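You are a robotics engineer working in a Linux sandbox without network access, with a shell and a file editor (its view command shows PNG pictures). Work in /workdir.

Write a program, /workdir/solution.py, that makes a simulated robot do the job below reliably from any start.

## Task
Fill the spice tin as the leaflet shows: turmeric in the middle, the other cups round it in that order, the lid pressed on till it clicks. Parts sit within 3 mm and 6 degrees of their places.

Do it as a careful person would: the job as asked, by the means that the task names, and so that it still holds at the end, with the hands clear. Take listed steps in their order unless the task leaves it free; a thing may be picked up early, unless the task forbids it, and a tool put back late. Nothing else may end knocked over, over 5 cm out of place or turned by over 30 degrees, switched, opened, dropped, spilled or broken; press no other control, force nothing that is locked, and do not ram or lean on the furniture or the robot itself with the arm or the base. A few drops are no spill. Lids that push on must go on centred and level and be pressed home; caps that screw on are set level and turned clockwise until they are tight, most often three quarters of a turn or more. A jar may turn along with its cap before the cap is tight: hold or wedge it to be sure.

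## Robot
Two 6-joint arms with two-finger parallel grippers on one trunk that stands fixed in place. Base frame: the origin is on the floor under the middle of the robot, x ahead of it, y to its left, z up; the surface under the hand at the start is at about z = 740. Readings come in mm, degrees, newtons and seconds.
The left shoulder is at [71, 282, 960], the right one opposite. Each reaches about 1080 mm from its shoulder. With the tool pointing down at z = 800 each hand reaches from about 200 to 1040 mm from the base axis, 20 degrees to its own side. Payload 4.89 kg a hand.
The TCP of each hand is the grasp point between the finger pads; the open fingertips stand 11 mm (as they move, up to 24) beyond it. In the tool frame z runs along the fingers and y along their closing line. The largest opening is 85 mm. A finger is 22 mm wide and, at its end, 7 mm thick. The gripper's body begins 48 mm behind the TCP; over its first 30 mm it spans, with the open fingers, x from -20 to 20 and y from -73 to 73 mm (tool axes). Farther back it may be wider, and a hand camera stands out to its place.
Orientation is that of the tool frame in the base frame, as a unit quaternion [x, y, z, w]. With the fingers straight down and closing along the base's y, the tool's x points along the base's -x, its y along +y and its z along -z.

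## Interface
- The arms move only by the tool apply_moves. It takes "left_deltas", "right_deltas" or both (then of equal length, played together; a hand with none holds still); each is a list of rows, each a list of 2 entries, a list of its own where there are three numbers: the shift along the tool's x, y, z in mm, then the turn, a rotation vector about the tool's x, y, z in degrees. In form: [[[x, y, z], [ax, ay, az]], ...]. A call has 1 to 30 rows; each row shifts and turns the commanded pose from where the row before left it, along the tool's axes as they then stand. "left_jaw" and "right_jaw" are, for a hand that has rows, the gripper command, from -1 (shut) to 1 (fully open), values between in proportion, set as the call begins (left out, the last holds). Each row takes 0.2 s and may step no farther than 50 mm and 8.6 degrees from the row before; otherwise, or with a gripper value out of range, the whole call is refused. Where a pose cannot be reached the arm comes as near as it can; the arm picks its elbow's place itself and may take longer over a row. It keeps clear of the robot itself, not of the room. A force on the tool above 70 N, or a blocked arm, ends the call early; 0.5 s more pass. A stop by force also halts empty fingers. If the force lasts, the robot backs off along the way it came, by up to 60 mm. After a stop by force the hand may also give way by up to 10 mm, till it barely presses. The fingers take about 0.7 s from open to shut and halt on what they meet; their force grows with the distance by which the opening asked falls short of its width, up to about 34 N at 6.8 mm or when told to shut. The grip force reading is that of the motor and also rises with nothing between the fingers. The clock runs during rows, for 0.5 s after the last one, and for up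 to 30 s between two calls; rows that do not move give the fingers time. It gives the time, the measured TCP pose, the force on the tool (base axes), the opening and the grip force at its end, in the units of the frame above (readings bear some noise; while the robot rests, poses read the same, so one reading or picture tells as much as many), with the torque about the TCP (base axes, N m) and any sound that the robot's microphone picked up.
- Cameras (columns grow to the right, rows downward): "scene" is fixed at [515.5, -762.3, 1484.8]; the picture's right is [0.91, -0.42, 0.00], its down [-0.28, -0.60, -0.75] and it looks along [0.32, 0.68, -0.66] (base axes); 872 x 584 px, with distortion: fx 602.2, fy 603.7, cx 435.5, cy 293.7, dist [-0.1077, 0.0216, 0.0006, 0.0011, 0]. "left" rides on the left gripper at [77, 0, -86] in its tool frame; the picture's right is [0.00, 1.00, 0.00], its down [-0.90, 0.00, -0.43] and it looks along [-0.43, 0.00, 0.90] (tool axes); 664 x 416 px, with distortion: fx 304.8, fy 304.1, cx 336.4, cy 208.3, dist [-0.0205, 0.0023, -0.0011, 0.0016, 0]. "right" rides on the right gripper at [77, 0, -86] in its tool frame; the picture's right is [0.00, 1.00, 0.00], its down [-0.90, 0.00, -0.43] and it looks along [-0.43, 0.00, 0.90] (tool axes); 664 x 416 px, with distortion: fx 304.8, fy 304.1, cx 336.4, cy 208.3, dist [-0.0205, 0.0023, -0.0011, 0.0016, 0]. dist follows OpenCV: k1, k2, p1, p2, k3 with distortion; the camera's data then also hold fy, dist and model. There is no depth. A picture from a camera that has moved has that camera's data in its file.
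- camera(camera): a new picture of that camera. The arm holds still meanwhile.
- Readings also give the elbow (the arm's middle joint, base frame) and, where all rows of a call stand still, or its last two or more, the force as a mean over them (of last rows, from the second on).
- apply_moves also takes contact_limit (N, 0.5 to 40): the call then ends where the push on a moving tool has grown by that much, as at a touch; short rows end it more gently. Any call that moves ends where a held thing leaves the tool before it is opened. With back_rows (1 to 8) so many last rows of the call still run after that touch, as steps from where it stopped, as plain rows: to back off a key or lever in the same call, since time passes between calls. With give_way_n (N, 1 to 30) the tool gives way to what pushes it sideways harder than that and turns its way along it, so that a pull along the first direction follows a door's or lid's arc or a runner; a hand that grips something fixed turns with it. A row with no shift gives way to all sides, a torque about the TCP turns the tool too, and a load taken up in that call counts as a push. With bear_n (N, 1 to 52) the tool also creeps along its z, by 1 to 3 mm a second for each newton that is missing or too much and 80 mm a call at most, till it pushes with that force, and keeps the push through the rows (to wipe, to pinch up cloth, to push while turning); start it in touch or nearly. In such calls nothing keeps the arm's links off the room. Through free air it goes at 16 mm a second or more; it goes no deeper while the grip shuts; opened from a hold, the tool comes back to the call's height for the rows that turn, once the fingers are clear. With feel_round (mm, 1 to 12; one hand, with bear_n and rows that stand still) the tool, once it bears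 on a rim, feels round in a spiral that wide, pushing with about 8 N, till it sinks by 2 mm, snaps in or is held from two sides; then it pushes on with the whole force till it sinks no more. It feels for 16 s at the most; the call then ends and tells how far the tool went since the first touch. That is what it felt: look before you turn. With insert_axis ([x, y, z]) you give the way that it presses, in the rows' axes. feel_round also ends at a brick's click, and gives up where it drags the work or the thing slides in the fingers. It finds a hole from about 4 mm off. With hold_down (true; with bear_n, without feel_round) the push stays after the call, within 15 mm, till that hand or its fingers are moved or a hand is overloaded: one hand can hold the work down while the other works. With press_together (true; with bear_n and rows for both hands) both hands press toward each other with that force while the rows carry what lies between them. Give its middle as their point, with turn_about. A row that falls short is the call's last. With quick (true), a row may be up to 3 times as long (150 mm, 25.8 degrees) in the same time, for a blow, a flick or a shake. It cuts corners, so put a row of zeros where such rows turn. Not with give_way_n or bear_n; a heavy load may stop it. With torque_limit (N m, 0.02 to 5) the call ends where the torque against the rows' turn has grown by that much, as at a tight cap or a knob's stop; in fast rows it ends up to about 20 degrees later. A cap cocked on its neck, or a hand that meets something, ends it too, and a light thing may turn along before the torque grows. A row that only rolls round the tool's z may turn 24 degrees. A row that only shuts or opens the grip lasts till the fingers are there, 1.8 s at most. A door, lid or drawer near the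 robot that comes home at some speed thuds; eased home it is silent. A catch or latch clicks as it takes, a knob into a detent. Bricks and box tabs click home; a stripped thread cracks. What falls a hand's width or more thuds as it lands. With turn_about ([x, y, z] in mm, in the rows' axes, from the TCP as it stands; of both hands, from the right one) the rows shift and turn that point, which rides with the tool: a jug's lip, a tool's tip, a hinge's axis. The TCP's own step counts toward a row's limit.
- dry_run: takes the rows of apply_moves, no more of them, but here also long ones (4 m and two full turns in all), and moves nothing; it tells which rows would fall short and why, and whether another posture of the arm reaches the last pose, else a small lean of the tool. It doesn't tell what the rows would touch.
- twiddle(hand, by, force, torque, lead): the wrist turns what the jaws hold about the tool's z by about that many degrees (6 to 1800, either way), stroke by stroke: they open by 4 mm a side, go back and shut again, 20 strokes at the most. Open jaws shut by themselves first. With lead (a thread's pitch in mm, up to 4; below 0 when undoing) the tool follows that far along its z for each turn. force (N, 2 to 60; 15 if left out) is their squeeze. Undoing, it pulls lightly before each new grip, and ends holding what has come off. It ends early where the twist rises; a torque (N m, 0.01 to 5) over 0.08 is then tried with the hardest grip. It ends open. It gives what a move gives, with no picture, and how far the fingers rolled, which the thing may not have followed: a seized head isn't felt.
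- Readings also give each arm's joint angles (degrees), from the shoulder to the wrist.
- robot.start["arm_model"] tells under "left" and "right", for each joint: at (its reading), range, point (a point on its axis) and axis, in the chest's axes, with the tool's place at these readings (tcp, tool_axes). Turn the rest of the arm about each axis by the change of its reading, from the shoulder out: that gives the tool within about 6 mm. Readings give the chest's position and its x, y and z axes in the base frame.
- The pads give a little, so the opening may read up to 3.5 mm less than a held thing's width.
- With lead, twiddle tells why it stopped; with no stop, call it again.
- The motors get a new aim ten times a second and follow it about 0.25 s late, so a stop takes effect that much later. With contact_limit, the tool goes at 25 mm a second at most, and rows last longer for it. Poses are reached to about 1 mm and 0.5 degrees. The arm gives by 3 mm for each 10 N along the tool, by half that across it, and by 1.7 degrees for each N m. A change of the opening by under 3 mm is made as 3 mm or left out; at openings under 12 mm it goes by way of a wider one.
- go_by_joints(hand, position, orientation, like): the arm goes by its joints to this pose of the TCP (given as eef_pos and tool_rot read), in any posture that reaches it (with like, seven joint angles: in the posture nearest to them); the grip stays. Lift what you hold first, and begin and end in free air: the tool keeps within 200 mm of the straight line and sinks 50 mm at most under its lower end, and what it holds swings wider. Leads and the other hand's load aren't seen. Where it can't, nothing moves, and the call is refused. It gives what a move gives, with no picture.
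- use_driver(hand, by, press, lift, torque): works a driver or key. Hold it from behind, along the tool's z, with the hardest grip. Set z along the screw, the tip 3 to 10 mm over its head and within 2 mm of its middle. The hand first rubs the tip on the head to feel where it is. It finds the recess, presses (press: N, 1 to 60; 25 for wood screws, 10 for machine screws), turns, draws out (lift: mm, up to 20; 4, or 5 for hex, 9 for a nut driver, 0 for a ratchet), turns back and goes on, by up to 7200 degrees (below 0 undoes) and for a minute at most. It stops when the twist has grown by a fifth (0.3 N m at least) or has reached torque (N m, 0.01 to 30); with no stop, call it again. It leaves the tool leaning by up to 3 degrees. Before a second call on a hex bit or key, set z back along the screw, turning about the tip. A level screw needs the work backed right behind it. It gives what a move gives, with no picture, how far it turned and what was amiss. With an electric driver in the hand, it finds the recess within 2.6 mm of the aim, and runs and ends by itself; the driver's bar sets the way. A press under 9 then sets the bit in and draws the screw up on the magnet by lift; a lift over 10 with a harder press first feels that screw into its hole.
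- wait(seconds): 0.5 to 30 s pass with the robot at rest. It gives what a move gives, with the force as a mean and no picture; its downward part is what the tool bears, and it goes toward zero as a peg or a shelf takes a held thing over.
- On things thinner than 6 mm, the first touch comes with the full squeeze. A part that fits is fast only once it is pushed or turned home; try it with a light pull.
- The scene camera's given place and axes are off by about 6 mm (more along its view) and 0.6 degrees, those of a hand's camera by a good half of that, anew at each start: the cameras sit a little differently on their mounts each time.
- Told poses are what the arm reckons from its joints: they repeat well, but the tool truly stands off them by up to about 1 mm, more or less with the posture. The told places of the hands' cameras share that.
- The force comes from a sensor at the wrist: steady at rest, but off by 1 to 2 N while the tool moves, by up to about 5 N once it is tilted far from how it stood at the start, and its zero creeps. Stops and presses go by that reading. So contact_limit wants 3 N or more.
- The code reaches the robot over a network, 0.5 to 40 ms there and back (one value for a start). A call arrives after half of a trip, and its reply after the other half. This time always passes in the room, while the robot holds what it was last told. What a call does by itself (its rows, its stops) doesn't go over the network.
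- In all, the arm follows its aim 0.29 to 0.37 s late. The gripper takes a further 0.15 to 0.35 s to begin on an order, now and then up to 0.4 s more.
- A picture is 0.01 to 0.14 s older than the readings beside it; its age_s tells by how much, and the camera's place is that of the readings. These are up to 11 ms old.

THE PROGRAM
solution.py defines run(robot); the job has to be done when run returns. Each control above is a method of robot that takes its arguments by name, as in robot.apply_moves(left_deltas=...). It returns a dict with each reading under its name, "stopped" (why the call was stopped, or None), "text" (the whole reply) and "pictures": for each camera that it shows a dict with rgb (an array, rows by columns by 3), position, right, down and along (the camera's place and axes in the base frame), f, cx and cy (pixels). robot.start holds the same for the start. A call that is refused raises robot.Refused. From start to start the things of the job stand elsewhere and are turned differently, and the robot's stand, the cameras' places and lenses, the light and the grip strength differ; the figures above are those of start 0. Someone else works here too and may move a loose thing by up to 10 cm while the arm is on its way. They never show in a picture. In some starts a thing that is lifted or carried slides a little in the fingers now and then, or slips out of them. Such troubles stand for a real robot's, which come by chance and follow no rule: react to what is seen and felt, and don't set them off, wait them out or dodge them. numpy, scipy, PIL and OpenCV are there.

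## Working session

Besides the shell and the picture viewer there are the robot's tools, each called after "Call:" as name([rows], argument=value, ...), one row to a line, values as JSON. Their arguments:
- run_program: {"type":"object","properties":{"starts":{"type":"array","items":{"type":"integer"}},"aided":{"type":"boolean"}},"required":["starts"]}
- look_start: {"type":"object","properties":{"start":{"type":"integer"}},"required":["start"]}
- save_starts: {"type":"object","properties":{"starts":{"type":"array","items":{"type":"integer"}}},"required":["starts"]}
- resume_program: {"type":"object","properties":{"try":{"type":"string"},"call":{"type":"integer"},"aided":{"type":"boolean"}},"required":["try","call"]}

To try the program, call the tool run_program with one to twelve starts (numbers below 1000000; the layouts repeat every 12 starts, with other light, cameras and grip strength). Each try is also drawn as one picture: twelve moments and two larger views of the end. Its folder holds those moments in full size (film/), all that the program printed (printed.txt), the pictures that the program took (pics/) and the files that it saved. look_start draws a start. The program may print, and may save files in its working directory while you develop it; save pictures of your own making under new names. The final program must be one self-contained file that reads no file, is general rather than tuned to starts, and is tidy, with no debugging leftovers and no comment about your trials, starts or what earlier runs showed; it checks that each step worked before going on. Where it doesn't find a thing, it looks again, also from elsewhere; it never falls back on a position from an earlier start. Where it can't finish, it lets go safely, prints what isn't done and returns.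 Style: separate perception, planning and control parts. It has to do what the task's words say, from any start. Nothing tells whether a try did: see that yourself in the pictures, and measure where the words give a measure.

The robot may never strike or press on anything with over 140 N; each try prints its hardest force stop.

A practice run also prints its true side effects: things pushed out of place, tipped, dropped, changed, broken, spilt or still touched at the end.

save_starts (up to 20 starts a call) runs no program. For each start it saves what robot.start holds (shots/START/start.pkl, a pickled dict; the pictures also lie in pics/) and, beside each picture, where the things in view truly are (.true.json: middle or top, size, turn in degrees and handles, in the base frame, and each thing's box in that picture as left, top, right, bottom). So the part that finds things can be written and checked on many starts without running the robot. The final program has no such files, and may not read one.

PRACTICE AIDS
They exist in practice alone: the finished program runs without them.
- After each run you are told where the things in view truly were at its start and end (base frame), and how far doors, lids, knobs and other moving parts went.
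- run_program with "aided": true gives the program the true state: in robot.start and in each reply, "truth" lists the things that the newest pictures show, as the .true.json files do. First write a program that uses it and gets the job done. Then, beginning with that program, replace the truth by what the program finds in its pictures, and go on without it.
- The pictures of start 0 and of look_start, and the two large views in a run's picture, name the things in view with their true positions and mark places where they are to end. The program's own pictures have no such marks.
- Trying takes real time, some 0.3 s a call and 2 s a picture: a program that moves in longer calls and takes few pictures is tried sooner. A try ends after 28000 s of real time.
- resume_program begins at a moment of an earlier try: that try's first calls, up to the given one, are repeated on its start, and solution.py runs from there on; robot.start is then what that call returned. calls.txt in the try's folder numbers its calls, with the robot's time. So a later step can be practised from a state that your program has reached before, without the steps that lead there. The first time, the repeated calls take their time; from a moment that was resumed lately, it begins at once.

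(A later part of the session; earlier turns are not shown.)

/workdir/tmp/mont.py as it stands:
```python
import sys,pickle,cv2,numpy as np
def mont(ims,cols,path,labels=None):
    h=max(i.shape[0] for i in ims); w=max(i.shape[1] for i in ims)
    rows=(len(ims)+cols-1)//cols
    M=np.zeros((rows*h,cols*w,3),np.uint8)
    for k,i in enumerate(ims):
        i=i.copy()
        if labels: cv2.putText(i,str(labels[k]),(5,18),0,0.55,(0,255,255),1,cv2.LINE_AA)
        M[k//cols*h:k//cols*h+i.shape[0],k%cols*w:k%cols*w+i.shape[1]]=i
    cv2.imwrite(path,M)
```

```bash
cd /workdir && cat src/b_perception.py
```

```text
# ======================================================================================
# Perception
# ======================================================================================

# Each spice against the table top: log(red/green), log(green/blue) and log brightness.
SPICE_TINTS = {
    "turmeric": (0.28, 1.49, -0.64), "chilli": (1.12, 0.0, -1.0), "salt": (-0.03, -0.12, 0.1),
    "mustard": (0.03, -0.11, -1.33), "lentil": (0.65, 0.55, -0.62), "fennel": (-0.22, 0.63, -0.65),
    "cumin": (0.25, 0.28, -0.86),
}
TINT_SPREAD = np.array([0.07, 0.12, 0.25])
LID_EDGES = ((10.5, 77.8), (13.0, 97.5), (33.4, 13.5))  # heights and radii
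WORK_CENTRE, WORK_HALF = np.array([830.0, 0.0]), np.array([380.0, 620.0])


def camera_axes(picture):
    return np.array([picture[name] for name in ("right", "down", "along")], float)


class View:
    """A picture, with the place of its camera corrected by the error of the mount, where that is known."""

    def __init__(self, picture, mount, table_colour=None):
        self.picture, self.calibrated = picture, mount is not None
        self.rgb = np.asarray(picture["rgb"], np.float32)
        self.smooth = cv2.GaussianBlur(self.rgb, (0, 0), 0.7)
        self.clear = np.zeros(self.rgb.shape[:2], np.uint8)
        self.clear[3:-3, 3:-3] = 1
        self.position, self.axes = self.place(mount if self.calibrated else np.zeros(6))
        self.table_colour = self.commonest_colour() if table_colour is None else table_colour

    def place(self, mount):
        axes = camera_axes(self.picture)
        return np.asarray(self.picture["position"], float) + mount[:3] @ axes, rotation(mount[3:]).T @ axes

    def project(self, points, mount=None):
        position, axes = (self.position, self.axes) if mount is None else self.place(mount)
        local = (points - position) @ axes.T
        depth = np.maximum(local[..., 2], 1.0)
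        x, y = np.clip(local[..., 0] / depth, -3, 3), np.clip(local[..., 1] / depth, -3, 3)
        lens = self.picture
        k1, k2, p1, p2, k3 = lens.get("dist", np.zeros(5))
        r2 = x * x + y * y
        gain = 1 + r2 * (k1 + r2 * (k2 + r2 * k3))
        u = x * gain + 2 * p1 * x * y + p2 * (r2 + 2 * x * x)
        v = y * gain + p1 * (r2 + 2 * y * y) + 2 * p2 * x * y
        return np.stack([lens["f"] * u + lens["cx"], lens.get("fy", lens["f"]) * v + lens["cy"]], axis=-1)

    def mask(self, points):
        """Leaves out what a convex thing with these corners covers."""
        outline = cv2.convexHull(np.round(self.project(points.reshape(-1, 3))).astype(np.int32))
        cv2.fillConvexPoly(self.clear, outline, 0)
        cv2.polylines(self.clear, [outline], True, 0, 7)

    def mask_curves(self, curves):
        cv2.polylines(self.clear, list(np.round(self.project(curves)).astype(np.int32)), True, 0, 5)

    def mask_fingers(self, tool, width):
        position, axes = tool
        for block in hand_blocks(width)[:6]:
            self.mask(position + block @ axes.T)

    def mask_cup(self, foot, axes):
        self.mask(np.stack([circle(foot + rise * axes[:, 2], CUP_RADIUS, axes) for rise in (0.0, CUP_HEIGHT)]))

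    def mask_lid(self, foot, axes):
        """Leaves out all but what shows through the lid's pane."""
        self.mask(np.stack([circle(foot + rise * axes[:, 2], KNOB_RADIUS, axes) for rise in (10.0, LID_HEIGHT)]))
        pane = np.zeros_like(self.clear)
        edge = self.project(circle(foot + LID_RING_HEIGHT * axes[:, 2], PANE_RADIUS - 3.0, axes))
        cv2.fillPoly(pane, [np.round(edge).astype(np.int32)], 1)
        self.clear &= pane

    @staticmethod
    def sample(image, pixels, how=cv2.INTER_LINEAR):
        grid = np.atleast_2d(pixels).astype(np.float32).reshape(len(pixels), -1, 2)
        return cv2.remap(image, grid, None, how).reshape(pixels.shape[:-1] + image.shape[2:])

    def shows(self, points):
        return self.sample(self.clear, self.project(points), cv2.INTER_NEAREST) > 0

    def colours(self, points):
        points = points.reshape(-1, 3)
        return self.sample(self.smooth, self.project(points))[self.shows(points)]

    def commonest_colour(self):
        return np.median(self.colours(Grid(WORK_CENTRE - (30, 0), (220, 380), 8.0).points(0.0)), axis=0)

    def tint(self, points):
        """The colour at these points against that of the table, or None where they are hidden."""
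        colours = self.colours(points)
        if len(colours) < 0.3 * points[..., 0].size:
            return None
        red, green, blue = np.log(np.median(colours, axis=0) / self.table_colour + 0.08)
        return np.array([red - green, green - blue, (red + green + blue) / 3])


class Grid:
    """A level patch of the room, in cells."""

    def __init__(self, centre, half, step):
        cells = np.ceil(np.broadcast_to(half, 2) / step).astype(int)
        self.origin, self.step, self.shape = np.asarray(centre) - cells * step, step, tuple(2 * cells + 1)

    def place(self, cells):
        return self.origin + np.asarray(cells) * self.step

    def points(self, height):
        xy = self.place(np.moveaxis(np.indices(self.shape), 0, -1))
        return np.dstack([xy, np.full(self.shape, TABLE_Z + height)])

    def read(self, values, xy):
        cells = np.round((xy - self.origin) / self.step).astype(int).clip(0, np.subtract(self.shape, 1))
        return values[cells[..., 0], cells[..., 1]]

    def peaks(self, score, least, apart, most):
        """The best places, each clear of the better ones."""
        score, reach, places = score.copy(), int(apart / self.step), []
        while len(places) < most and score.max() > least + 1e-6:
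            i, j = np.unravel_index(score.argmax(), score.shape)
            places.append(self.place((i, j)))
            score[max(i - reach, 0):i + reach + 1, max(j - reach, 0):j + reach + 1] = least
        return places


def circle(centre, radius, axes=np.eye(3), count=72):
    return centre + radius * unit(np.arange(count) * 360.0 / count) @ axes[:, :2].T


def disc(centre, radius, inner=0.0, axes=np.eye(3)):
    return np.stack([circle(centre, r, axes, 24) for r in np.linspace(max(inner, radius / 5), radius, 5)])


def edge_slants(image, shown):
    """For each pixel, the direction of the edge through it: cosine and sine of twice its normal's angle."""
    dx, dy = cv2.Sobel(image, cv2.CV_32F, 1, 0), cv2.Sobel(image, cv2.CV_32F, 0, 1)
    xx, yy, xy = (dx * dx).sum(-1), (dy * dy).sum(-1), (dx * dy).sum(-1)
    weight = shown / (xx + yy + 6.0 * np.median((xx + yy)[shown]) + 1.0)
    return ((xx - yy) * weight).astype(np.float32), (2 * xy * weight).astype(np.float32)


def circle_score(view, grid, height, radius):
    """For each cell, the share of a level circle round it along which an edge runs."""
    points = grid.points(height)
    pixels = view.project(points)
    per_cell = view.picture["f"] * grid.step / (view.position[2] - TABLE_Z - height)
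    image = view.sample(cv2.GaussianBlur(view.rgb, (0, 0), max(0.7, 0.45 * per_cell)), pixels)
    shown = cv2.erode(view.sample(view.clear, pixels, cv2.INTER_NEAREST), np.ones((3, 3))) > 0
    if not shown.any():
        return np.zeros(grid.shape, np.float32)
    reach = int(radius / grid.step) + 3
    y, x = np.mgrid[-reach:reach + 1, -reach:reach + 1]
    band = np.exp(-0.5 * ((np.hypot(x, y) - radius / grid.step) / 0.7) ** 2)
    kernel = band / band.sum() * np.exp(2j * np.arctan2(y, x))
    return sum(cv2.filter2D(slant, -1, factor, borderType=cv2.BORDER_CONSTANT)
               for slant, factor in zip(edge_slants(image, shown), (kernel.real, kernel.imag)))


def unhidden(view, points, posts):
    """Which points the camera sees past upright cylinders (xy, radius, lower and upper z)."""
    ray = view.position - points
    run, rise = ray[..., :2], ray[..., 2]
    seen = view.shows(points)
    for xy, radius, low, high in posts:
        nearest = ((xy - points[..., :2]) * run).sum(-1) / np.maximum((run * run).sum(-1), 1e-6)
        share = np.clip(nearest, np.maximum((low - points[..., 2]) / rise, 0), (high - points[..., 2]) / rise)
        gap = np.linalg.norm(points[..., :2] + share[..., None] * run - xy, axis=-1)
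        seen &= (gap > radius + 1.5) | (points[..., 2] > high - 1.0)
    return seen


def through_ring(view, points, xy, height, radius):
    """Which points the camera sees through a level opening."""
    ray = view.position - points
    share = (TABLE_Z + height - points[..., 2]) / ray[..., 2]
    return np.linalg.norm(points[..., :2] + share[..., None] * ray[..., :2] - xy, axis=-1) < radius - 1.5


def normals(pixels):
    """The unit normals of closed curves in the picture."""
    along = np.roll(pixels, -1, axis=-2) - np.roll(pixels, 1, axis=-2)
    return along[..., ::-1] * [1, -1] / np.maximum(np.linalg.norm(along, axis=-1, keepdims=True), 1e-9)


def best_guess(view, outline, guesses, seen):
    """Of several guesses at the values, the one whose curves outline(values) run most along edges."""
    guesses = np.array(list(guesses), float)
    pixels = view.project(np.stack([outline(values) for values in guesses]))
    across = normals(pixels)
    step = np.linalg.norm(view.sample(view.smooth, pixels + across) - view.sample(view.smooth, pixels - across), axis=-1)
    return guesses[(step / (step + 0.1 * view.table_colour.mean()))[:, seen].sum(axis=1).argmax()]


def near(xy, thirds):
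    """Guesses at a place, each with each of the third values."""
    shifts = np.linspace(-6.0, 6.0, 15)
    return itertools.product(xy[0] + shifts, xy[1] + shifts, thirds)


def nearest_edges(view, pixels, reach):
    """For closed curves in the picture: the edge beside each point, its normal and whether it is plain."""
    pixels, normal = pixels.reshape(-1, 2), normals(pixels).reshape(-1, 2)
    along = normal[:, ::-1] * [-1, 1]
    offsets = np.arange(-reach - 0.75, reach + 0.76, 0.25)
    line = pixels[:, None] + offsets[:, None] * normal[:, None]
    profile = np.mean([view.sample(view.smooth, line + side * along[:, None], cv2.INTER_CUBIC)
                       for side in (-1.5, 0.0, 1.5)], axis=0)
    slope, offsets = np.linalg.norm(profile[:, 4:] - profile[:, :-4], axis=-1), offsets[2:-2]
    peak = (slope[:, 1:-1] >= slope[:, :-2]) & (slope[:, 1:-1] > slope[:, 2:])
    merit = peak * slope[:, 1:-1] * np.exp(-0.5 * (offsets[1:-1] / reach) ** 2)
    best = merit.argmax(axis=1)
    plain = merit.max(axis=1) > 0.028 * view.table_colour.mean()
    return pixels + offsets[best + 1, None] * normal, normal, plain


@dataclass(frozen=True)
class Fit:
    values: np.ndarray
    support: float  # share of the visible outline that lies on an edge
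    count: int  # number of its points that do


def fit_outline(views, outline, start, spread, visible, reaches=(6.0, 3.0, 2.0), mount=None):
    """Moves the curves outline(values) onto the edges in the pictures.

    spread is how far each value may be off, visible(view, values) tells the points to use,
    and mount(values) is the cameras' mount error where that is being fitted too.
    """
    start = values = np.array(start, float)
    spread = np.array(spread, float)

    def misses(trial):
        points, error = outline(trial).reshape(-1, 3), mount(trial) if mount else None
        return np.concatenate([((view.project(points[used], error) - edge) * normal).sum(-1)
                               for view, used, edge, normal in matches])

    for reach in reaches:
        matches, shown = [], 0
        for view in views:
            pixels = view.project(outline(values), mount(values) if mount else None)
            edge, normal, plain = nearest_edges(view, pixels, reach)
            seen = visible(view, values).ravel()
            shown += seen.sum()
            matches.append((view, seen & plain, edge[seen & plain], normal[seen & plain]))
        miss, stiffness = misses(values), 0.1 + shown / 100.0
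        slopes = np.stack([(misses(values + 0.01 * step) - miss) / 0.01 for step in np.diag(spread)], axis=1)
        change = np.zeros(len(values))
        for scale in np.geomspace(reach, max(0.5, reach / 4), 8):
            weighted = slopes.T / (1.0 + ((miss + slopes @ change) / scale) ** 2)
            change = -np.linalg.solve(weighted @ slopes + stiffness * np.eye(len(values)),
                                      weighted @ miss + stiffness * (values - start) / spread)
        values = values + change * spread
    count = int((np.abs(misses(values)) < 1.2).sum())
    return Fit(values, count / max(shown, 1), count)


def tint_misses(tint):
    """How far a tint is from that of each spice, in spreads."""
    known = np.array([SPICE_TINTS[spice] for spice in SPICES])
    spread = TINT_SPREAD + 0.12 * np.abs(known) * [1, 1, 0]
    return np.linalg.norm((tint - known) / spread, axis=1)


def spice_at(view, centre, axes=np.eye(3)):
    """The spice that shows in a cup's mouth at this place, or None."""
    tint = view.tint(disc(centre, 0.75 * CUP_MOUTH, axes=axes))
    if tint is None or tint_misses(tint).min() > 4.0:
        return None
    return SPICES[tint_misses(tint).argmin()]


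def cup_outline(foot, axes=np.eye(3), mouth=CUP_MOUTH):
    """A cup's rim, the line of its spice and its lower edge."""
    return np.stack([circle(foot + height * axes[:, 2], radius, axes) for height, radius in
                     ((CUP_HEIGHT, mouth), (SPICE_HEIGHT, CUP_MOUTH), (0.0, CUP_MOUTH))])


def cup_visible(view, foot, axes=np.eye(3)):
    """Which points of a cup's outline the cup itself doesn't hide."""
    points = cup_outline(np.zeros(3))
    ray = (view.position - foot) @ axes - points
    across = points[..., :2] + ray[..., :2] * (CUP_HEIGHT - points[..., 2:]) / np.maximum(ray[..., 2:], 1.0)
    facing = (ray[2, :, :2] * points[2, :, :2]).sum(-1) / CUP_MOUTH / np.linalg.norm(ray[2], axis=-1)
    return np.stack([np.ones(len(facing), bool), np.linalg.norm(across[1], axis=-1) < CUP_MOUTH - 2.5, facing > 0.12])


def fit_cup(view, xy):
    """A cup that stands on the table near this place: x, y and the radius at which its mouth shows."""
    def outline(values):
        return cup_outline(above(values, 0.0), mouth=values[2])

    def visible(view, values):
        return cup_visible(view, above(values, 0.0)) & view.shows(outline(values))

    start = best_guess(view, outline, near(xy, [CUP_MOUTH + 0.2]), visible(view, [*xy, CUP_MOUTH]))
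    return fit_outline([view], outline, start, [4.0, 4.0, 0.3], visible, (3.0, 2.0, 2.0))


def find_cups(view, grid, spices, others):
    """The cups of these spices that stand on the table in view, away from the tin and the lid; as {spice: xy}."""
    score = sum(weight * circle_score(view, grid, height, CUP_MOUTH + 0.2)
                for height, weight in ((CUP_HEIGHT, 1.0), (SPICE_HEIGHT, 0.6), (0.0, 0.6)))
    places, costs = [], []
    for xy in grid.peaks(score, 0.7, 30.0, 40):
        inside = view.tint(disc(above(xy, CUP_HEIGHT), 0.75 * CUP_MOUTH))
        around = view.tint(disc(above(xy, CUP_HEIGHT), 42.0, 30.0))
        if inside is None or around is None or any(distance(xy, other) < TIN_RADIUS + 15.0 for other in others):
            continue
        off_table = np.linalg.norm(around / [0.06, 0.06, 0.4])
        if off_table < 2.5 and np.linalg.norm((inside - around) / [0.06, 0.06, 0.4]) > 0.9:
            places.append(xy)
            costs.append(tint_misses(inside) + 4.0 * (1.2 - grid.read(score, xy)) + off_table)
    if not places:
        return {}
    costs = np.minimum(costs, 3.5)
    found = {SPICES[j]: places[i] for i, j in zip(*linear_sum_assignment(costs)) if costs[i, j] < 3.5}
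    return {spice: fit_cup(view, xy).values[:2] for spice, xy in found.items() if spice in spices}


def tin_outline(tin, seated):
    """The tin's rim, then each seat's well or the mouth of the cup in it."""
    seats = [circle(above(tin.seat(spice), TIN_FLOOR + CUP_HEIGHT), CUP_MOUTH) if spice in seated
             else circle(above(tin.seat(spice), TRAY_HEIGHT), WELL_RADIUS) for spice in SPICES]
    return np.stack([circle(above(tin.xy, TIN_HEIGHT), TIN_MOUTH)] + seats)


def tin_visible(view, tin, seated):
    points = tin_outline(tin, seated)
    cups = [(tin.seat(spice), CUP_RADIUS, TABLE_Z, TABLE_Z + TIN_FLOOR + CUP_HEIGHT) for spice in seated]
    seen = unhidden(view, points, cups)
    seen[1:] &= through_ring(view, points[1:], tin.xy, TIN_HEIGHT, TIN_MOUTH)
    return seen


def fit_tin(view, tin, seated):
    """The tin near a given place, or None."""
    def pose(values):
        return Tin(values[:2], *values[2:])

    points, ray = tin_outline(tin, seated), view.position - above(tin.xy, TRAY_HEIGHT)
    shifts = near((0.0, 0.0), [0.0] if view.calibrated else np.arange(-12.0, 13.0, 3.0))
    shifts = np.array(list(shifts)) @ [[1.0, 0.0, 0.0], [0.0, 1.0, 0.0], ray / ray[2]]
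    x, y, rise = best_guess(view, lambda shift: points + shift, shifts, tin_visible(view, tin, seated))
    fit = fit_outline([view], lambda values: tin_outline(pose(values), seated) + values[3] * UP,
                      [*(tin.xy + (x, y)), tin.yaw, rise], [4.0, 4.0, 3.0, 0.01 if view.calibrated else 5.0],
                      lambda view, values: tin_visible(view, pose(values), seated), (4.0, 3.0, 2.0))
    return pose(fit.values) if fit.support > 0.55 and fit.count > 60 else None


def find_tin(view, grid, seated, yaw):
    """The tin anywhere on the grid, or None. Its ring starts at the chilli, else nearest to this yaw."""
    rim = cv2.dilate(circle_score(view, grid, TIN_HEIGHT, TIN_MOUTH), np.ones((3, 3)))
    seats = circle_score(view, grid, TRAY_HEIGHT, WELL_RADIUS)
    if seated:
        seats = np.maximum(seats, circle_score(view, grid, TIN_FLOOR + CUP_HEIGHT, CUP_MOUTH))
    yaws = yaw + np.arange(-30.0, 30.0, 1.5)
    pattern = np.array([[Tin(np.zeros(2), turn).seat(spice) for spice in SPICES] for turn in yaws])
    nearby = grid.step * np.array(list(itertools.product(range(-3, 4), repeat=2)))
    best, found = 0.0, None
    for peak in grid.peaks(rim, 0.05, 12.0, 8):
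        centres = peak + nearby
        score = 3.0 * grid.read(seats, centres[:, None, None] + pattern).mean(-1) + grid.read(rim, centres)[:, None]
        i, j = np.unravel_index(score.argmax(), score.shape)
        if score[i, j] > best:
            best, found = score[i, j], Tin(centres[i], yaws[j])
    if found is None:
        return None
    turns = [replace(found, yaw=found.yaw + turn) for turn in (0, 60, -60, 120, -120, 180)]
    return fit_tin(view, max(turns, key=lambda tin: len(seen_seated(view, tin, seated))), seated)


def seen_seated(view, tin, spices):
    """Those of the spices that show at their own seats."""
    return [spice for spice in spices if spice_at(view, above(tin.seat(spice), TIN_FLOOR + CUP_HEIGHT)) == spice]


def fit_mount(views, tins, seated):
    """The mount error of a hand's camera and the tin, from how that seems to stand from several sides; or None."""
    def pose(values):
        return Tin(values[:2], values[2])

    effect = np.concatenate([np.hstack([np.eye(3)[:, :2], -view.axes.T]) for view in views])
    x, y, *shift = np.linalg.lstsq(effect, np.concatenate([[*tin.xy, tin.rise] for tin in tins]), rcond=None)[0]
    fit = fit_outline(views, lambda values: tin_outline(pose(values), seated), [x, y, tins[-1].yaw, *shift, 0, 0, 0],
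                      [6.0, 6.0, 3.0, 1.5, 1.5, 1.5, 0.1, 0.1, 0.1],
                      lambda view, values: tin_visible(view, pose(values), seated), mount=lambda values: values[3:])
    return (fit.values[3:], pose(fit.values)) if fit.support > 0.7 else None


def lid_outline(foot, axes=np.eye(3)):
    """Both edges of the lid's ring and the top of its knob; foot is the middle of its lower edge."""
    return np.stack([circle(foot + height * axes[:, 2], radius, axes) for height, radius in LID_EDGES])


def lid_visible(view, foot, axes=np.eye(3)):
    """Which points of the lid's outline show; the black knob's near edge doesn't."""
    points = lid_outline(foot, axes)
    seen = view.shows(points)
    seen[2] &= (points[2] - points[2].mean(axis=0)) @ (view.position - points[2].mean(axis=0)) < 0
    return seen


def fit_lid(view, xy, height=0.0):
    return fit_outline([view], lambda values: lid_outline(above(values, height)), xy, [4.0, 4.0],
                       lambda view, values: lid_visible(view, above(values, height)), (8.0, 4.0, 2.0))


def find_lid(view, grid, height=0.0):
    """The middle of the lid lying level at this height, or None."""
    score = sum(weight * circle_score(view, grid, height + rise, radius)
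                for (rise, radius), weight in zip(LID_EDGES, (1.0, 0.5, 0.5)))
    for xy in grid.peaks(score, 0.45, 20.0, 3):
        knob = view.tint(disc(above(xy, height + LID_HEIGHT), 0.7 * KNOB_RADIUS))
        if knob is not None and knob[2] < -0.6:
            fit = fit_lid(view, xy, height)
            if fit.support > 0.5:
                return fit.values
    return None


@dataclass(frozen=True)
class Hold:
    """How a part sits in the fingers: the middle of its foot and its axes, in the tool frame."""
    foot: np.ndarray
    axes: np.ndarray
    mouth: float = CUP_MOUTH  # radius at which a cup's mouth shows

    def in_room(self, tool):
        position, axes = tool
        return position + axes @ self.foot, axes @ self.axes

    def slid(self, values, height):
        """After a shift across, along the closing line and down the part, and a swing about its top."""
        up, closing = self.axes[:, 2], np.array([0.0, 1.0, 0.0])
        shift = values[:3] @ np.array([np.cross(up, closing), closing, -up])
        axes = rotation(values[3] * closing) @ self.axes
        return replace(self, foot=self.foot + shift + height * (up - axes[:, 2]), axes=axes)


def fit_slide(view, outline, visible, spread):
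    """How a held part has slid, or None; a long slide is believed only where it fits much better."""
    none = np.zeros(len(spread))
    guesses = [[0.0, 0.0, sink, swing, *none[4:]] for sink in np.arange(-3.0, 14.0) for swing in np.arange(-15.0, 16.0)]
    short, long = (fit_outline([view], outline, start, spread, visible, (4.0, 3.0, 2.0))
                   for start in (none, best_guess(view, outline, guesses, visible(view, none))))
    fit = long if long.support > short.support + 0.15 else short
    return fit.values if fit.support > 0.5 else None


def fit_held_cup(view, tool, hold):
    """How the cup sits in the fingers now, or None."""
    def place(values):
        return hold.slid(values, CUP_HEIGHT).in_room(tool)

    slide = fit_slide(view, lambda values: cup_outline(*place(values), hold.mouth + values[4]),
                      lambda view, values: cup_visible(view, *place(values)), [0.25, 0.2, 3.0, 1.0, 0.3])
    return None if slide is None else hold.slid(slide, CUP_HEIGHT)


def fit_held_lid(view, tool, hold):
    """How the lid sits in the fingers now, or None."""
    def place(values):
        return hold.slid(values, LID_HEIGHT).in_room(tool)

    slide = fit_slide(view, lambda values: lid_outline(*place(values)),
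                      lambda view, values: lid_visible(view, *place(values)), [1.0, 0.5, 3.0, 2.0])
    return None if slide is None else hold.slid(slide, LID_HEIGHT)
```

```bash
cd /workdir && cat src/c_planning.py
```

```text
# ======================================================================================
# Planning
# ======================================================================================

CARRY = 64.0  # lift that takes a carried part over the tin's rim
CUP_RELEASE = 52.0  # opening that lets go of a cup between its neighbours
TILTS = (0.0, 8.0, 15.0, 22.0, -15.0, -25.0, -33.0, -40.0, -46.0)
HEADINGS = np.arange(-180.0, 180.0, 4.0)
RESTING_COST = 12.0  # of setting a part down on the way, to take it anew
RESCUE_TILTS = np.array([-50.0, -38.0, -25.0, -12.0, 0.0, 11.0, 22.0, 32.0])
RESCUE_DEPTHS = {7.0: 0.0, 3.0: 6.0, 0.0: 14.0, -3.0: 30.0}  # of the fingertips beyond the pinched point: cost


def tool_axes(heading, tilt):
    """The tool turned to this heading and leaning that way; its camera is on the side behind."""
    heading, tilt = np.broadcast_arrays(heading, tilt)
    turn = Rotation.from_euler("yz", np.stack([-tilt, heading], axis=-1), degrees=True)
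    return turn.as_matrix() * [-1.0, 1.0, -1.0]


@dataclass(frozen=True)
class Pose:
    """A TCP pose whose closing line is level. The fields may be arrays of several poses."""
    position: np.ndarray
    heading: float
    tilt: float

    @classmethod
    def nearest(cls, position, axes):
        heading = float(bearing(axes[:, 1])) - 90.0
        return cls(position, heading, float(np.degrees(np.arctan2(axes[:2, 2] @ unit(heading), -axes[2, 2]))))

    @property
    def axes(self):
        return tool_axes(self.heading, self.tilt)

    def moved(self, shift):
        return replace(self, position=self.position + shift)

    def raised(self, height):
        return self.moved(height * UP)


@dataclass(frozen=True)
class Grip:
    """Which hand holds a part, how far it leans and how much of the part's height its pads cover."""
    hand: str
    tilt: float
    depth: float

    def pose(self, part, foot, heading):
        pad = finger_reach(part.width) - self.depth / 2 * np.cos(np.radians(self.tilt))
        middle = foot + (part.height - self.depth / 2) * UP
        return Pose(middle - pad * tool_axes(heading, self.tilt)[..., 2], heading, self.tilt)


@dataclass(frozen=True)
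class Transfer:
    """One carry: the grip, the headings at both ends, and the resting place if it isn't the last."""
    grip: Grip
    pick_heading: float
    place_heading: float
    rest: np.ndarray = None


@dataclass(frozen=True)
class Rescue:
    """One carry of a fallen part: how it is taken, and the pose in which it meets the table again."""
    hand: str
    width: float
    opening: float
    pick: Pose
    rest: Pose = None


@dataclass
class World:
    tin: Tin = None
    lid: np.ndarray = None
    cups: dict = field(default_factory=dict)  # those on the table
    seated: list = field(default_factory=list)
    table: np.ndarray = None  # outline of a part of the table top

    def place(self, name):
        return self.lid if name == "lid" else self.cups.get(name)

    def inside_table(self, xy):
        return cv2.pointPolygonTest(self.table, xy[:2].tolist(), True)

    def footprint(self):
        """The outline round all the things."""
        outlines = [circle(above(xy, 0.0), radius, count=16) for xy, radius, _ in self.posts()]
        return cv2.convexHull(np.concatenate(outlines)[:, :2].astype(np.float32))

    def edges(self, without):
        """The curves that the things show in a picture."""
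        feet = [above(xy, 0.0) for spice, xy in self.cups.items() if spice != without]
        feet += [above(self.tin.seat(spice), TIN_FLOOR) for spice in self.seated]
        return np.concatenate([tin_outline(self.tin, self.seated)] + [cup_outline(foot)[:2] for foot in feet])

    def posts(self, without=None):
        """The obstacles but the tin's wall, as (xy, radius, top height)."""
        posts = [(xy, CUP_RADIUS, CUP_HEIGHT) for spice, xy in self.cups.items() if spice != without]
        posts += [(self.tin.seat(spice), CUP_RADIUS, TIN_FLOOR + CUP_HEIGHT) for spice in self.seated]
        posts.append((self.tin.xy, TIN_RADIUS, TRAY_HEIGHT))
        if self.lid is not None and without != "lid":
            posts += [(self.lid, LID_RADIUS, LID_RING_HEIGHT + 3.0), (self.lid, KNOB_RADIUS, LID_HEIGHT)]
        return posts

    def clearance(self, points, tips, without):
        """The gap from each point of a hand to the nearest thing. It keeps to its tips' side of the tin's wall."""
        xy, height = points[..., :2], points[..., 2] - TABLE_Z
        out, tips_out = (np.linalg.norm(place[..., :2] - self.tin.xy, axis=-1) for place in (points, tips))
        wall = np.where(tips_out < TIN_RADIUS, TIN_MOUTH - 0.5 - out, out - TIN_RADIUS - 0.5)
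        gap = np.minimum(height, np.maximum(wall, height - TIN_HEIGHT))
        for centre, radius, top in self.posts(without):
            gap = np.minimum(gap, np.maximum(np.linalg.norm(xy - centre, axis=-1) - radius, height - top))
        return gap


def hand_points(width):
    """Points along the hand's outer edges, in the tool frame."""
    blocks = hand_blocks(width)
    faces = np.concatenate([blocks, (blocks + np.roll(blocks, 1, axis=2)) / 2], axis=2)
    shares = np.array([0.0, 0.07, 0.14, 0.22, 0.32, 0.5, 1.0])[:, None, None, None]
    return (faces[:, 0] + shares * (faces[:, 1] - faces[:, 0])).reshape(-1, 3)


def pinches(part, middle, up):
    """The ways to pinch a part as it lies: its width there, the point between the pads, each heading's skew."""
    closing = tool_axes(HEADINGS, 0.0)[..., 1]
    yield part.width, middle + np.copysign(part.height / 2 - 7.5, up[2]) * up, np.abs(closing @ up)
    if part is CUP:
        yield part.width, middle, np.abs(closing @ up)
    if part is CUP and abs(up[2]) < 0.45:
        yield part.height, middle + 12.0 * normalised(UP - up[2] * up), np.abs(closing @ np.cross(UP, up))


class Arm:
    """What one arm can reach, from the robot's own model of it."""

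    def __init__(self, start, hand):
        model = start["arm_model"][hand]
        points, axes = np.array(model["point"]), np.array(model["axis"])
        across = axes[1]

        def link(i, j):
            return np.linalg.norm(np.cross(points[j] - points[i], across))

        self.base = np.array(start["chest position"]) + points[0] @ np.array(start["chest axes"])
        self.span = link(1, 3) + link(3, 4)
        self.offset = (points[5] - points[0]) @ across
        self.wrist = abs((points[6] - points[5]) @ axes[5])
        self.length = abs((model["tcp"] - points[5]) @ axes[6])
        self.roll_range = min(np.abs(model["range"][6]))

    def posture(self, pose):
        """For a pose: the stretch that is left in the elbow, and the roll of the last joint."""
        axes = pose.axes
        wrist = pose.position - self.length * axes[..., 2] - self.base
        radius = np.maximum(np.linalg.norm(wrist[..., :2], axis=-1), abs(self.offset))
        plane = bearing(wrist) - np.degrees(np.arcsin(self.offset / radius))
        across = np.concatenate([unit(plane + 90.0), np.zeros(np.shape(plane) + (1,))], axis=-1)
        link = np.cross(axes[..., 2], across)
        link /= np.linalg.norm(link, axis=-1, keepdims=True)
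        stretch = self.span - np.linalg.norm(wrist - self.wrist * link - self.offset * across, axis=-1)
        roll = np.arctan2(-(link * axes[..., 1]).sum(-1), -(link * axes[..., 0]).sum(-1))
        return stretch, np.degrees(roll)

    def outward(self, xy):
        return bearing(xy[..., :2] - self.base[:2])

    def within_reach(self, pose, stretch=5.0):
        """The pose, drawn toward the arm's base as far as it has to be."""
        for _ in range(8):
            short = stretch - self.posture(pose)[0]
            if short <= 0:
                break
            pose = pose.moved(np.append(-(short + 0.2) * unit(self.outward(pose.position)), 0.0))
        return pose

    def path(self, start, goal, step=32.0, turn=7.0):
        """Poses that swing round the base from start to goal, gently at both ends."""
        def polar(pose):
            outward, roll = self.outward(pose.position), self.posture(pose)[1]
            heading = roll + wrap(pose.heading - outward - roll)
            return np.array([outward, distance(pose.position[:2], self.base[:2]), pose.position[2], heading, pose.tilt])

        first, last = polar(start), polar(goal)
        change = last - first
        swing = np.hypot(change[0] + change[3], change[4])
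        length = np.hypot(np.radians(change[0]) * max(first[1], last[1]), np.hypot(change[1], change[2]))
        rows = int(max(length / step, swing / turn)) + 3
        speed = np.minimum(np.minimum(np.arange(rows) + 1, rows - np.arange(rows)), 3)
        poses = []
        for share in np.cumsum(speed) / speed.sum():
            outward, radius, z, heading, tilt = first + share * change
            pose = Pose(np.append(self.base[:2] + radius * unit(outward), z), outward + heading, tilt)
            poses.append(self.within_reach(pose, 3.0))
        return poses

    def park(self):
        return Pose(np.array([self.base[0] + 370.0, self.base[1] * 1.1, TABLE_Z + 200.0]), 0.0, 0.0)


class Planner:
    """Chooses hands, leans and headings that are in reach and keep the fingers clear."""

    def __init__(self, arms, world):
        self.arms, self.world = arms, world

    def gap(self, pose, width, without):
        """The least gap between the hand at these poses and the things."""
        points = hand_points(width)
        heights = pose.position[..., 2].min() + points @ tool_axes(0.0, pose.tilt)[2]
        low = points[heights < TABLE_Z + TIN_HEIGHT + 20.0]
        if not len(low):
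            return np.full(np.shape(pose.heading), 20.0)
        points, tips = (pose.position[..., None, :] + local @ np.swapaxes(pose.axes, -1, -2)
                        for local in (low, [finger_reach(width) * UP]))
        return self.world.clearance(points, tips, without).min(axis=-1)

    def crowding(self, pose, width, without, least, wanted):
        """What it costs to have less than the wanted gap round the hand."""
        gap = self.gap(pose, width, without)
        return np.where(gap > least, 14.0 * np.maximum(1.0 - gap / wanted, 0) ** 2, np.inf)

    def strain(self, hand, pose, lift):
        """What it costs to have little reach or roll to spare, at these poses and so far above them."""
        arm = self.arms[hand]
        stretches, rolls = zip(arm.posture(pose), arm.posture(pose.raised(lift)))
        stretch, roll = np.minimum(*stretches), np.maximum(*np.abs(rolls))
        possible = (stretch > 3.0) & (roll < arm.roll_range - 6.0)
        return np.where(possible, 0.5 * np.maximum(16.0 - stretch, 0) + roll / 180.0, np.inf)

    def best_heading(self, part, name, grip, foot, in_tin):
        """The cost and the heading of the best way to have the part in this grip at this place."""
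        pose = grip.pose(part, foot, HEADINGS)
        cost = self.strain(grip.hand, pose, TABLE_Z + CARRY - foot[2])
        outward = np.cos(np.radians(HEADINGS - self.arms[grip.hand].outward(foot))) * grip.tilt
        cost[outward < 0.2 * abs(grip.tilt)] = np.inf
        if np.isinf(cost).all():
            return np.inf, 0.0
        if in_tin:
            cost += self.crowding(pose, CUP_RELEASE if part is CUP else part.opening, name, -0.5, 3.5)
            cost += (self.world.tin.xy - foot[:2]) @ unit(HEADINGS).T / WELL_PITCH
        else:
            cost += self.crowding(pose, part.opening, name, 2.0, 12.0)
        return cost.min(), HEADINGS[cost.argmin()]

    def grips(self, part):
        """Every grip, with what its lean and its shallowness cost."""
        return {Grip(hand, tilt, depth): (tilt / 13.0) ** 2 + 0.7 * (part.depths[0] - depth)
                for hand in self.arms for tilt in TILTS for depth in part.depths}

    def transfer(self, part, name, source, target):
        """The next carry that takes a part from its foot's place on the table toward its place in the tin."""
        grips = self.grips(part)
        picks = {grip: self.best_heading(part, name, grip, source, False) for grip in grips}
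        places = {grip: self.best_heading(part, name, grip, target, True) for grip in grips}
        direct = min(grips, key=lambda grip: grips[grip] + picks[grip][0] + places[grip][0])
        first = min(grips, key=lambda grip: 0.3 * grips[grip] + picks[grip][0])
        last = min(grips, key=lambda grip: grips[grip] + places[grip][0])
        direct_cost = grips[direct] + picks[direct][0] + places[direct][0]
        resting_cost = 0.3 * grips[first] + picks[first][0] + grips[last] + places[last][0] + RESTING_COST
        if resting_cost < direct_cost:
            rest, heading = self.resting_place(part, name, first, last, source[:2])
            if rest is not None:
                return Transfer(first, picks[first][1], heading, rest)
        if np.isinf(direct_cost):
            raise Trouble(f"no grip takes the {name} to its place")
        return Transfer(direct, picks[direct][1], places[direct][1])

    def free_spots(self, part, name, near):
        """The places on the table that have room for the part, and what each one costs."""
        spots = Grid(WORK_CENTRE, WORK_HALF, 15.0).points(0.0).reshape(-1, 3)
        inside = np.array([self.world.inside_table(spot) for spot in spots])
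        room = np.min([np.linalg.norm(spots[:, :2] - xy, axis=1) - radius
                       for xy, radius, _ in self.world.posts(name)], axis=0)
        inside, room = inside - part.radius, room - part.radius
        cost = (np.linalg.norm(spots[:, :2] - near, axis=1) / 150.0 + 0.15 * np.maximum(60.0 - room, 0)
                + 0.5 * np.maximum(-inside, 0))
        free = (room > 15.0) & (inside > -20.0)
        return spots[free], cost[free]

    def resting_place(self, part, name, first, last, near):
        """A free place that suits both grips, and the first grip's heading there."""
        spots, rough = self.free_spots(part, name, near)
        for grip in (first, last):
            arm = self.arms[grip.hand]
            pose = grip.pose(part, spots + CARRY * UP, arm.outward(spots) + (160.0 if grip.tilt < 0 else 0.0))
            rough[arm.posture(pose)[0] < 25.0] = np.inf
        best = np.inf, None, None
        for i in np.argsort(rough)[:12]:
            cost, heading = self.best_heading(part, name, first, spots[i], False)
            cost += rough[i] + self.best_heading(part, name, last, spots[i], False)[0]
            if cost < best[0]:
                best = cost, spots[i, :2], heading
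        return best[1:]

    def rescue(self, part, name, middle, up):
        """Takes a part as it lies and stands it on a free place; a cup that can't be turned so far is laid there."""
        spots, options = self.free_spots(part, name, middle[:2]), []
        tilts = np.arange(RESCUE_TILTS[0], RESCUE_TILTS[-1] + 1.0, 2.0)
        for cost, rescue in self.stray_picks(part, name, middle, up):
            leans = np.degrees(np.arccos((tool_axes(0.0, tilts)[:, 2] @ (up @ rescue.pick.axes)).clip(-1.0, 1.0)))
            for goal in (0.0, 90.0) if part is CUP else (0.0,):
                costs = 0.3 * goal + 0.4 * np.abs(leans - goal) + (tilts / 30.0) ** 2
                if abs(leans[costs.argmin()] - goal) < (28.0 if goal else 16.0):
                    options.append((cost + costs.min(), rescue, tilts[costs.argmin()]))
        for _, rescue, tilt in sorted(options, key=lambda option: option[0])[:40]:
            rest = self.rest_pose(part, name, rescue, middle, up, spots, tilt)
            if rest is not None:
                return replace(rescue, rest=rest)
        raise Trouble(f"no grip takes the {name} as it lies")

    def stray_picks(self, part, name, middle, up):
        """The ways to take a part as it lies, each with its cost."""
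        ways = itertools.product(pinches(part, middle, up), self.arms, RESCUE_TILTS, RESCUE_DEPTHS, (12.0, 6.0))
        for (width, point, skew), hand, tilt, depth, play in ways:
            headings, skew = HEADINGS[skew < 0.2], skew[skew < 0.2]
            tcps = point - (finger_reach(width) - depth) * tool_axes(headings, tilt)[..., 2]
            poses = Pose(tcps, headings, tilt)
            costs = self.strain(hand, poses, CARRY) + self.crowding(poses, width + play, name, 0.0, 5.0)
            costs += RESCUE_DEPTHS[depth] + (12.0 - play) + 500.0 * skew / play + (tilt / 30.0) ** 2
            if np.isfinite(costs).any():
                best = costs.argmin()
                yield costs[best], Rescue(hand, width, width + play, Pose(tcps[best], headings[best], tilt))

    def rest_pose(self, part, name, rescue, middle, up, spots, tilt):
        """The best pose with this tilt that has the part on a free place, leaning toward the arm; or None."""
        (spots, rough), turn = spots, tool_axes(HEADINGS, tilt) @ rescue.pick.axes.T
        ups, offsets = turn @ up, turn @ (middle - rescue.pick.position)
        height = part.height / 2 * abs(ups[0, 2]) + part.radius * np.linalg.norm(ups[0, :2])
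        tcps = spots[:, None] + height * UP - offsets
        costs = rough[:, None] + self.strain(rescue.hand, Pose(tcps, HEADINGS, tilt), CARRY)
        costs += 6.0 * unit(self.arms[rescue.hand].outward(spots)) @ ups[:, :2].T
        i, j = np.unravel_index(np.argsort(costs, axis=None)[:500], costs.shape)
        costs = costs[i, j] + self.crowding(Pose(tcps[i, j], HEADINGS[j], tilt), part.opening, name, 2.0, 12.0)
        best = costs.argmin()
        return Pose(tcps[i[best], j[best]], HEADINGS[j[best]], tilt) if np.isfinite(costs[best]) else None

    def viewpoint(self, hand, xy, turn=0.0, height=160.0, tilt=0.0):
        """A pose in reach whose camera looks at this place, turned by so much from straight outward."""
        arm = self.arms[hand]
        heading = arm.outward(xy) + turn
        back = (height + 60.0) * np.tan(np.radians(tilt + 18.0)) - 77.0
        return arm.within_reach(Pose(above(xy - back * unit(heading), height), heading, tilt), 15.0)
```

```bash
cd /workdir && cat tmp/x_drop2.py tmp/x_salt.py tmp/s5.py tmp/s7.py tmp/ed.py tmp/rs.sh; ls; ls runs 2>/dev/null | tail -5
```

```text
# ---- experiment: let parts go over the tin, then use the real recovery ----
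_SUM=[]
def print(*a): _p(*a); _SUM.append(str(a[0])[:48])
_fs=find_stray
def find_stray(views,part,name,xy):
    r=_fs(views,part,name,xy); nm=_ST['name']; t=_ST['truth'].get('spice tin lid' if nm=='lid' else nm+' cup')
    for l in _LOG[-5:]: l['name']=nm; l['xy']=xy
    e=r and t and np.linalg.norm(r[0]-t['centre'])
    _p(f"#{_ST['n']} STRAY {nm} at {xy} -> {r} score {find_stray.score:.0f} truth {t and (t['centre'],t['tilt'])} r {t and round(distance(t['centre'][:2],_ST['job'].world.tin.xy))}")
    return r
_rs=Planner.rescue
def _rescue(s,*a):
    r=_rs(s,*a); _p(f"#{_ST['n']} RESCUE {r.hand} w{r.width} o{r.opening} pick {r.pick.position} h{r.pick.heading} t{r.pick.tilt} rest {r.rest.position} h{r.rest.heading} t{r.rest.tilt}"); return r
Planner.rescue=_rescue
_at=Job.attempt
def _attempt(s,name): _ST['name']=name; return _at(s,name)
Job.attempt=_attempt
_seat,_close=Job.seat_cup,Job.close_lid
_DONE=set(); _rng=None
def _drop(job,hand,name):
    global _rng
    _rng=_rng or np.random.default_rng(int(job.robot.start['pictures']['scene']['rgb'].sum())); rng=_rng
    if name in _DONE: return
    _DONE.add(name); lid=name=='lid'
    if rng.random()>0.55: return
    tin=job.world.tin.xy; d=hand.pose.position[:2]-tin; r=rng.uniform(10,195) if lid else rng.uniform(25,125)
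    u=unit(bearing(d)+rng.uniform(-15,15)); xy=tin+r*u
    hand.travel(hand.carrying(above(xy+50*u,CARRY),hand.pose.heading))
    hand.part=hand.hold=None
    hand.follow([hand.arm.within_reach(p,3.) for p in hand.line(hand.pose.moved(np.append(-100*u,0)),26.)],rest=2,**{hand.name+'_jaw':75/42.5-1})
    raise Trouble('DROPPED')
def _seat2(s,hand,spice,transfer): _drop(s,hand,spice); return _seat(s,hand,spice,transfer)
def _close2(s,hand,transfer): _drop(s,hand,'lid'); return _close(s,hand,transfer)
Job.seat_cup,Job.close_lid=_seat2,_close2
_run2=run
def run(robot):
    try: _run2(robot)
    finally: builtins.print(' | '.join(x.replace(': DROPPED','!') for x in _SUM)[:700])

# ---- experiment: let parts go over the tin, then use the real recovery ----
_SUM=[]
def print(*a): _p(*a); _SUM.append(str(a[0])[:48])
_fs=find_stray
def find_stray(views,part,name,xy):
    r=_fs(views,part,name,xy); nm=_ST['name']; t=_ST['truth'].get('spice tin lid' if nm=='lid' else nm+' cup')
    for l in _LOG[-5:]: l['name']=nm; l['xy']=xy
    e=r and t and np.linalg.norm(r[0]-t['centre'])
    _p(f"#{_ST['n']} STRAY {nm} at {xy} -> {r} score {find_stray.score:.0f} truth {t and (t['centre'],t['tilt'])} r {t and round(distance(t['centre'][:2],_ST['job'].world.tin.xy))}")
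    if r and t and abs(t['tilt']-90)>8 and (t['tilt']-90)*r[1][2]>0: r=(r[0],-r[1]); _p('STRAY flipped by truth')
    return r
_rs=Planner.rescue
def _rescue(s,*a):
    r=_rs(s,*a); _p(f"#{_ST['n']} RESCUE {r.hand} w{r.width} o{r.opening} pick {r.pick.position} h{r.pick.heading} t{r.pick.tilt} rest {r.rest.position} h{r.rest.heading} t{r.rest.tilt}"); return r
Planner.rescue=_rescue
_at=Job.attempt
def _attempt(s,name): _ST['name']=name; return _at(s,name)
Job.attempt=_attempt
_seat,_close=Job.seat_cup,Job.close_lid
_DONE=set(); _rng=None
def _drop(job,hand,name):
    global _rng
    _rng=_rng or np.random.default_rng(int(job.robot.start['pictures']['scene']['rgb'].sum())); rng=_rng
    lid=False
    if name!='salt': return
    _DONE.add(len(_DONE))
    if len(_DONE)>5: raise StopIteration
    tin=job.world.tin.xy; d=hand.pose.position[:2]-tin; r=rng.uniform(10,195) if lid else rng.uniform(55,135)
    u=unit(bearing(d)+rng.uniform(-15,15)); xy=tin+r*u
    hand.travel(hand.carrying(above(xy+50*u,CARRY),hand.pose.heading))
    hand.part=hand.hold=None
    hand.follow([hand.arm.within_reach(p,3.) for p in hand.line(hand.pose.moved(np.append(-100*u,0)),26.)],rest=2,**{hand.name+'_jaw':75/42.5-1})
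    raise Trouble('DROPPED')
def _seat2(s,hand,spice,transfer): _drop(s,hand,spice); return _seat(s,hand,spice,transfer)
def _close2(s,hand,transfer): _drop(s,hand,'lid'); return _close(s,hand,transfer)
Job.seat_cup,Job.close_lid=_seat2,_close2
_run2=run
def run(robot):
    try: _run2(robot)
    except StopIteration: pass
    finally: builtins.print(' | '.join(x.replace(': DROPPED','!') for x in _SUM)[:700])

TRIES=30
import sys,time; sys.path.insert(0,'/workdir/tmp')
from runlog import *
from sol import *
np.set_printoptions(precision=2,suppress=True,linewidth=200)
def cases(prefixes):
  for d in sorted(glob.glob('/workdir/runs/*')):
    r=os.path.basename(d)
    if not r.startswith(tuple(prefixes)) or not os.path.exists(d+'/log.pkl'): continue
    L=load(r); V=[l for l in L if l.get('name')]; last=None
    for i in range(0,len(V)-4,5):
        ls=V[i:i+5]; w=ls[0]['world']; T={}
        for l in ls: T.update(truth(l))
        nm=ls[0]['name']; t=T.get('spice tin lid' if nm=='lid' else nm+' cup')
        key=(nm,t and tuple(np.round(np.array(t['centre'])/8)),t and t['tilt']//10,tuple(np.round(ls[0]['xy']/30)))
        if key==last: continue
        last=key
        world=World(Tin(*w['tin']),w['lid'],dict(w['cups']),list(w['seated'])); views=[]
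        for l in ls:
            v=View(pic(l),l['mount'],l['table']); v.mask_fingers(l['tool'],l['width']); v.mask_curves(world.edges(nm)); views.append(v)
        yield r[-3:]+'#%d'%ls[-1]['n'],nm,t,views,world,ls[0]['xy']
if __name__=='__main__':
  ims=[];lab=[]
  for r,nm,t,views,world,xy in cases(sys.argv[1:]):
    if nm=='lid' or not t or distance(xy,t['centre'][:2])>50 or nm not in('salt','mustard'): continue
    for v in views:
        p=v.project(np.array(t['centre']))
        im=cv2.getRectSubPix(v.rgb[...,::-1].astype(np.uint8),(100,100),tuple(map(float,p)))
        ims.append(cv2.resize(im,None,fx=1.6,fy=1.6,interpolation=cv2.INTER_CUBIC)); lab.append(r+" %d"%t["tilt"])
  mont(ims,10,'/workdir/tmp/m.png',lab)
from s6 import *
import sol
for r,nm,t,views,world,xy in allcases():
    if nm not in('salt','mustard') or not t or distance(xy,t['centre'][:2])>40 or (nm=='mustard' and t['tilt']!=180): continue
    f=find_stray(views,CUP,'salt',np.array(t['centre'][:2]))
    if not f: continue
    m,u=f; l=np.degrees(np.arccos(u[2]))
    if abs(l-t['tilt'])>abs(180-l-t['tilt'])+10: u=-u
    print('\n',r,nm,t['tilt'],end='')
    for bp in (0.,1.):
      sol.BANDPASS=bp; S=OutlineScore(views,CUP,0.8)
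      for nme,w in (('  M',u),('  F',-u)):
        tot=n=0
        for v,sl in zip(views,S.slants):
            pts,seen=stray_outlines(CUP,m[None],w[None],v.position); px=v.project(pts); d=np.gradient(px,axis=2)[0,1]; a=v.sample(sl,px)[0,1]; L=np.hypot(*d.T)
            k=seen[0,1]&v.shows(pts)[0,1]
            tot+=(k*(a[:,0]*(d[:,1]**2-d[:,0]**2)-2*a[:,1]*d[:,0]*d[:,1])/L).sum(); n+=(k*L).sum()
        print(nme,'%5.2f/%3.0f'%(tot/max(n,1),n),end='')
    sol.BANDPASS=0.
def edit(p,pairs):
    s=open(p).read()
    for a,b in pairs:
        assert s.count(a)==1,(s.count(a),a)
        s=s.replace(a,b)
    open(p,'w').write(s)
def between(p,a,b,new):
    s=open(p).read(); i=s.index(a); j=s.index(b,i) if b else len(s)
    open(p,'w').write(s[:i]+new+s[j:])
#!/bin/bash
for d in /workdir/runs/$1*; do echo "== ${d##*/}"; grep -E "STRAY|RESCUE|^[a-z]+:|out of reach" $d/dev.txt | sed -e 's/array(//g; s/np.float64//g; s/  */ /g' | cut -c1-190 | head -${2:-14}; done
__pycache__
build.sh
exp
pics
runs
shots
solution.py
src
src_v1
src_v2
src_v3
start0
tmp
016_start160
016_start161
016_start162
016_start163
016_start164
```

```bash
cd /workdir && cat tmp/s6.py tmp/runlog.py; ls runs | cut -c1-3 | uniq -c
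```

```text
from s5 import *
import s1,sol
def frame(up):
    a=normalised(np.cross(up,[0.3,0.7,0.1])); return np.stack([a,np.cross(up,a),up],1)
def crease(v,foot,axes):
    seen=cup_visible(v,foot,axes)[1]; line=cup_outline(foot,axes)[1]
    seen&=v.shows(line)
    if seen.sum()<8: return np.nan
    return nearest_edges(v,v.project(line),3.0)[2][seen].mean()
    wall=circle(foot+(SPICE_HEIGHT+3)*axes[:,2],CUP_MOUTH,axes); top=circle(foot+SPICE_HEIGHT*axes[:,2],CUP_MOUTH-1.5,axes)
    a,b=(np.log(v.sample(v.smooth,v.project(p)).mean(-1)+10) for p in (wall,top))
    return np.median((a-b)[seen])
def allcases():
    yield from cases(sys.argv[1:])
    for r,nm,t,views,world,xy,ls in s1.cases():
        if t: yield r[-3:],nm,t,views,world,np.array(t['centre'][:2])
if __name__=='__main__':
  for r,nm,t,views,world,xy in allcases():
    if nm=='lid' or not t or distance(xy,t['centre'][:2])>40: continue
    f=find_stray(views,CUP,np.array(t['centre'][:2]))
    if not f: continue
    m,u=f; l=np.degrees(np.arccos(u[2]))
    if abs(l-t['tilt'])>abs(180-l-t['tilt']): u=-u
    print('\n',r,nm,t['tilt'],end='')
    for nme,w in (('  M',u),('  F',-u)):
        ax=frame(w); s=''
        for v in views:
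            c=normalised(v.position-m-19*w)@w
            if c>0.25:
                ti=v.tint(disc(m+19*w,17,axes=ax)); s+=' |%.1f c%.2f'%(c,crease(v,m-19*w,ax))
        if s: print(nme,s,end='')
import pickle,glob,os,sys,json,numpy as np,cv2
sys.path.insert(0,'/workdir'); sys.path.insert(0,'/workdir/tmp')
from mont import mont
def load(run):
    d='/workdir/runs/'+run
    L=pickle.load(open(d+'/log.pkl','rb'))
    P=sorted(p for p in glob.glob(d+'/pics/*.png') if not os.path.basename(p).startswith('000_'))
    P.sort(key=lambda p:int(os.path.basename(p).split('_')[0]))
    if len(P)!=len(L): print('count differs',len(P),len(L))
    for l,p in zip(L,P[len(P)-len(L):]): l['path']=p; l['run']=d
    return L
def pic(l):
    p=dict(l['pic']); p['rgb']=cv2.imread(l['path'])[...,::-1].copy(); return p
def truth(l): return {t['name']:t for t in (l['truth'] or [])}
      1 002
      1 003
      1 004
      1 005
      1 006
      6 007
      6 008
     12 009
     12 010
     12 011
     12 012
     12 013
     12 014
      6 015
      6 016
```

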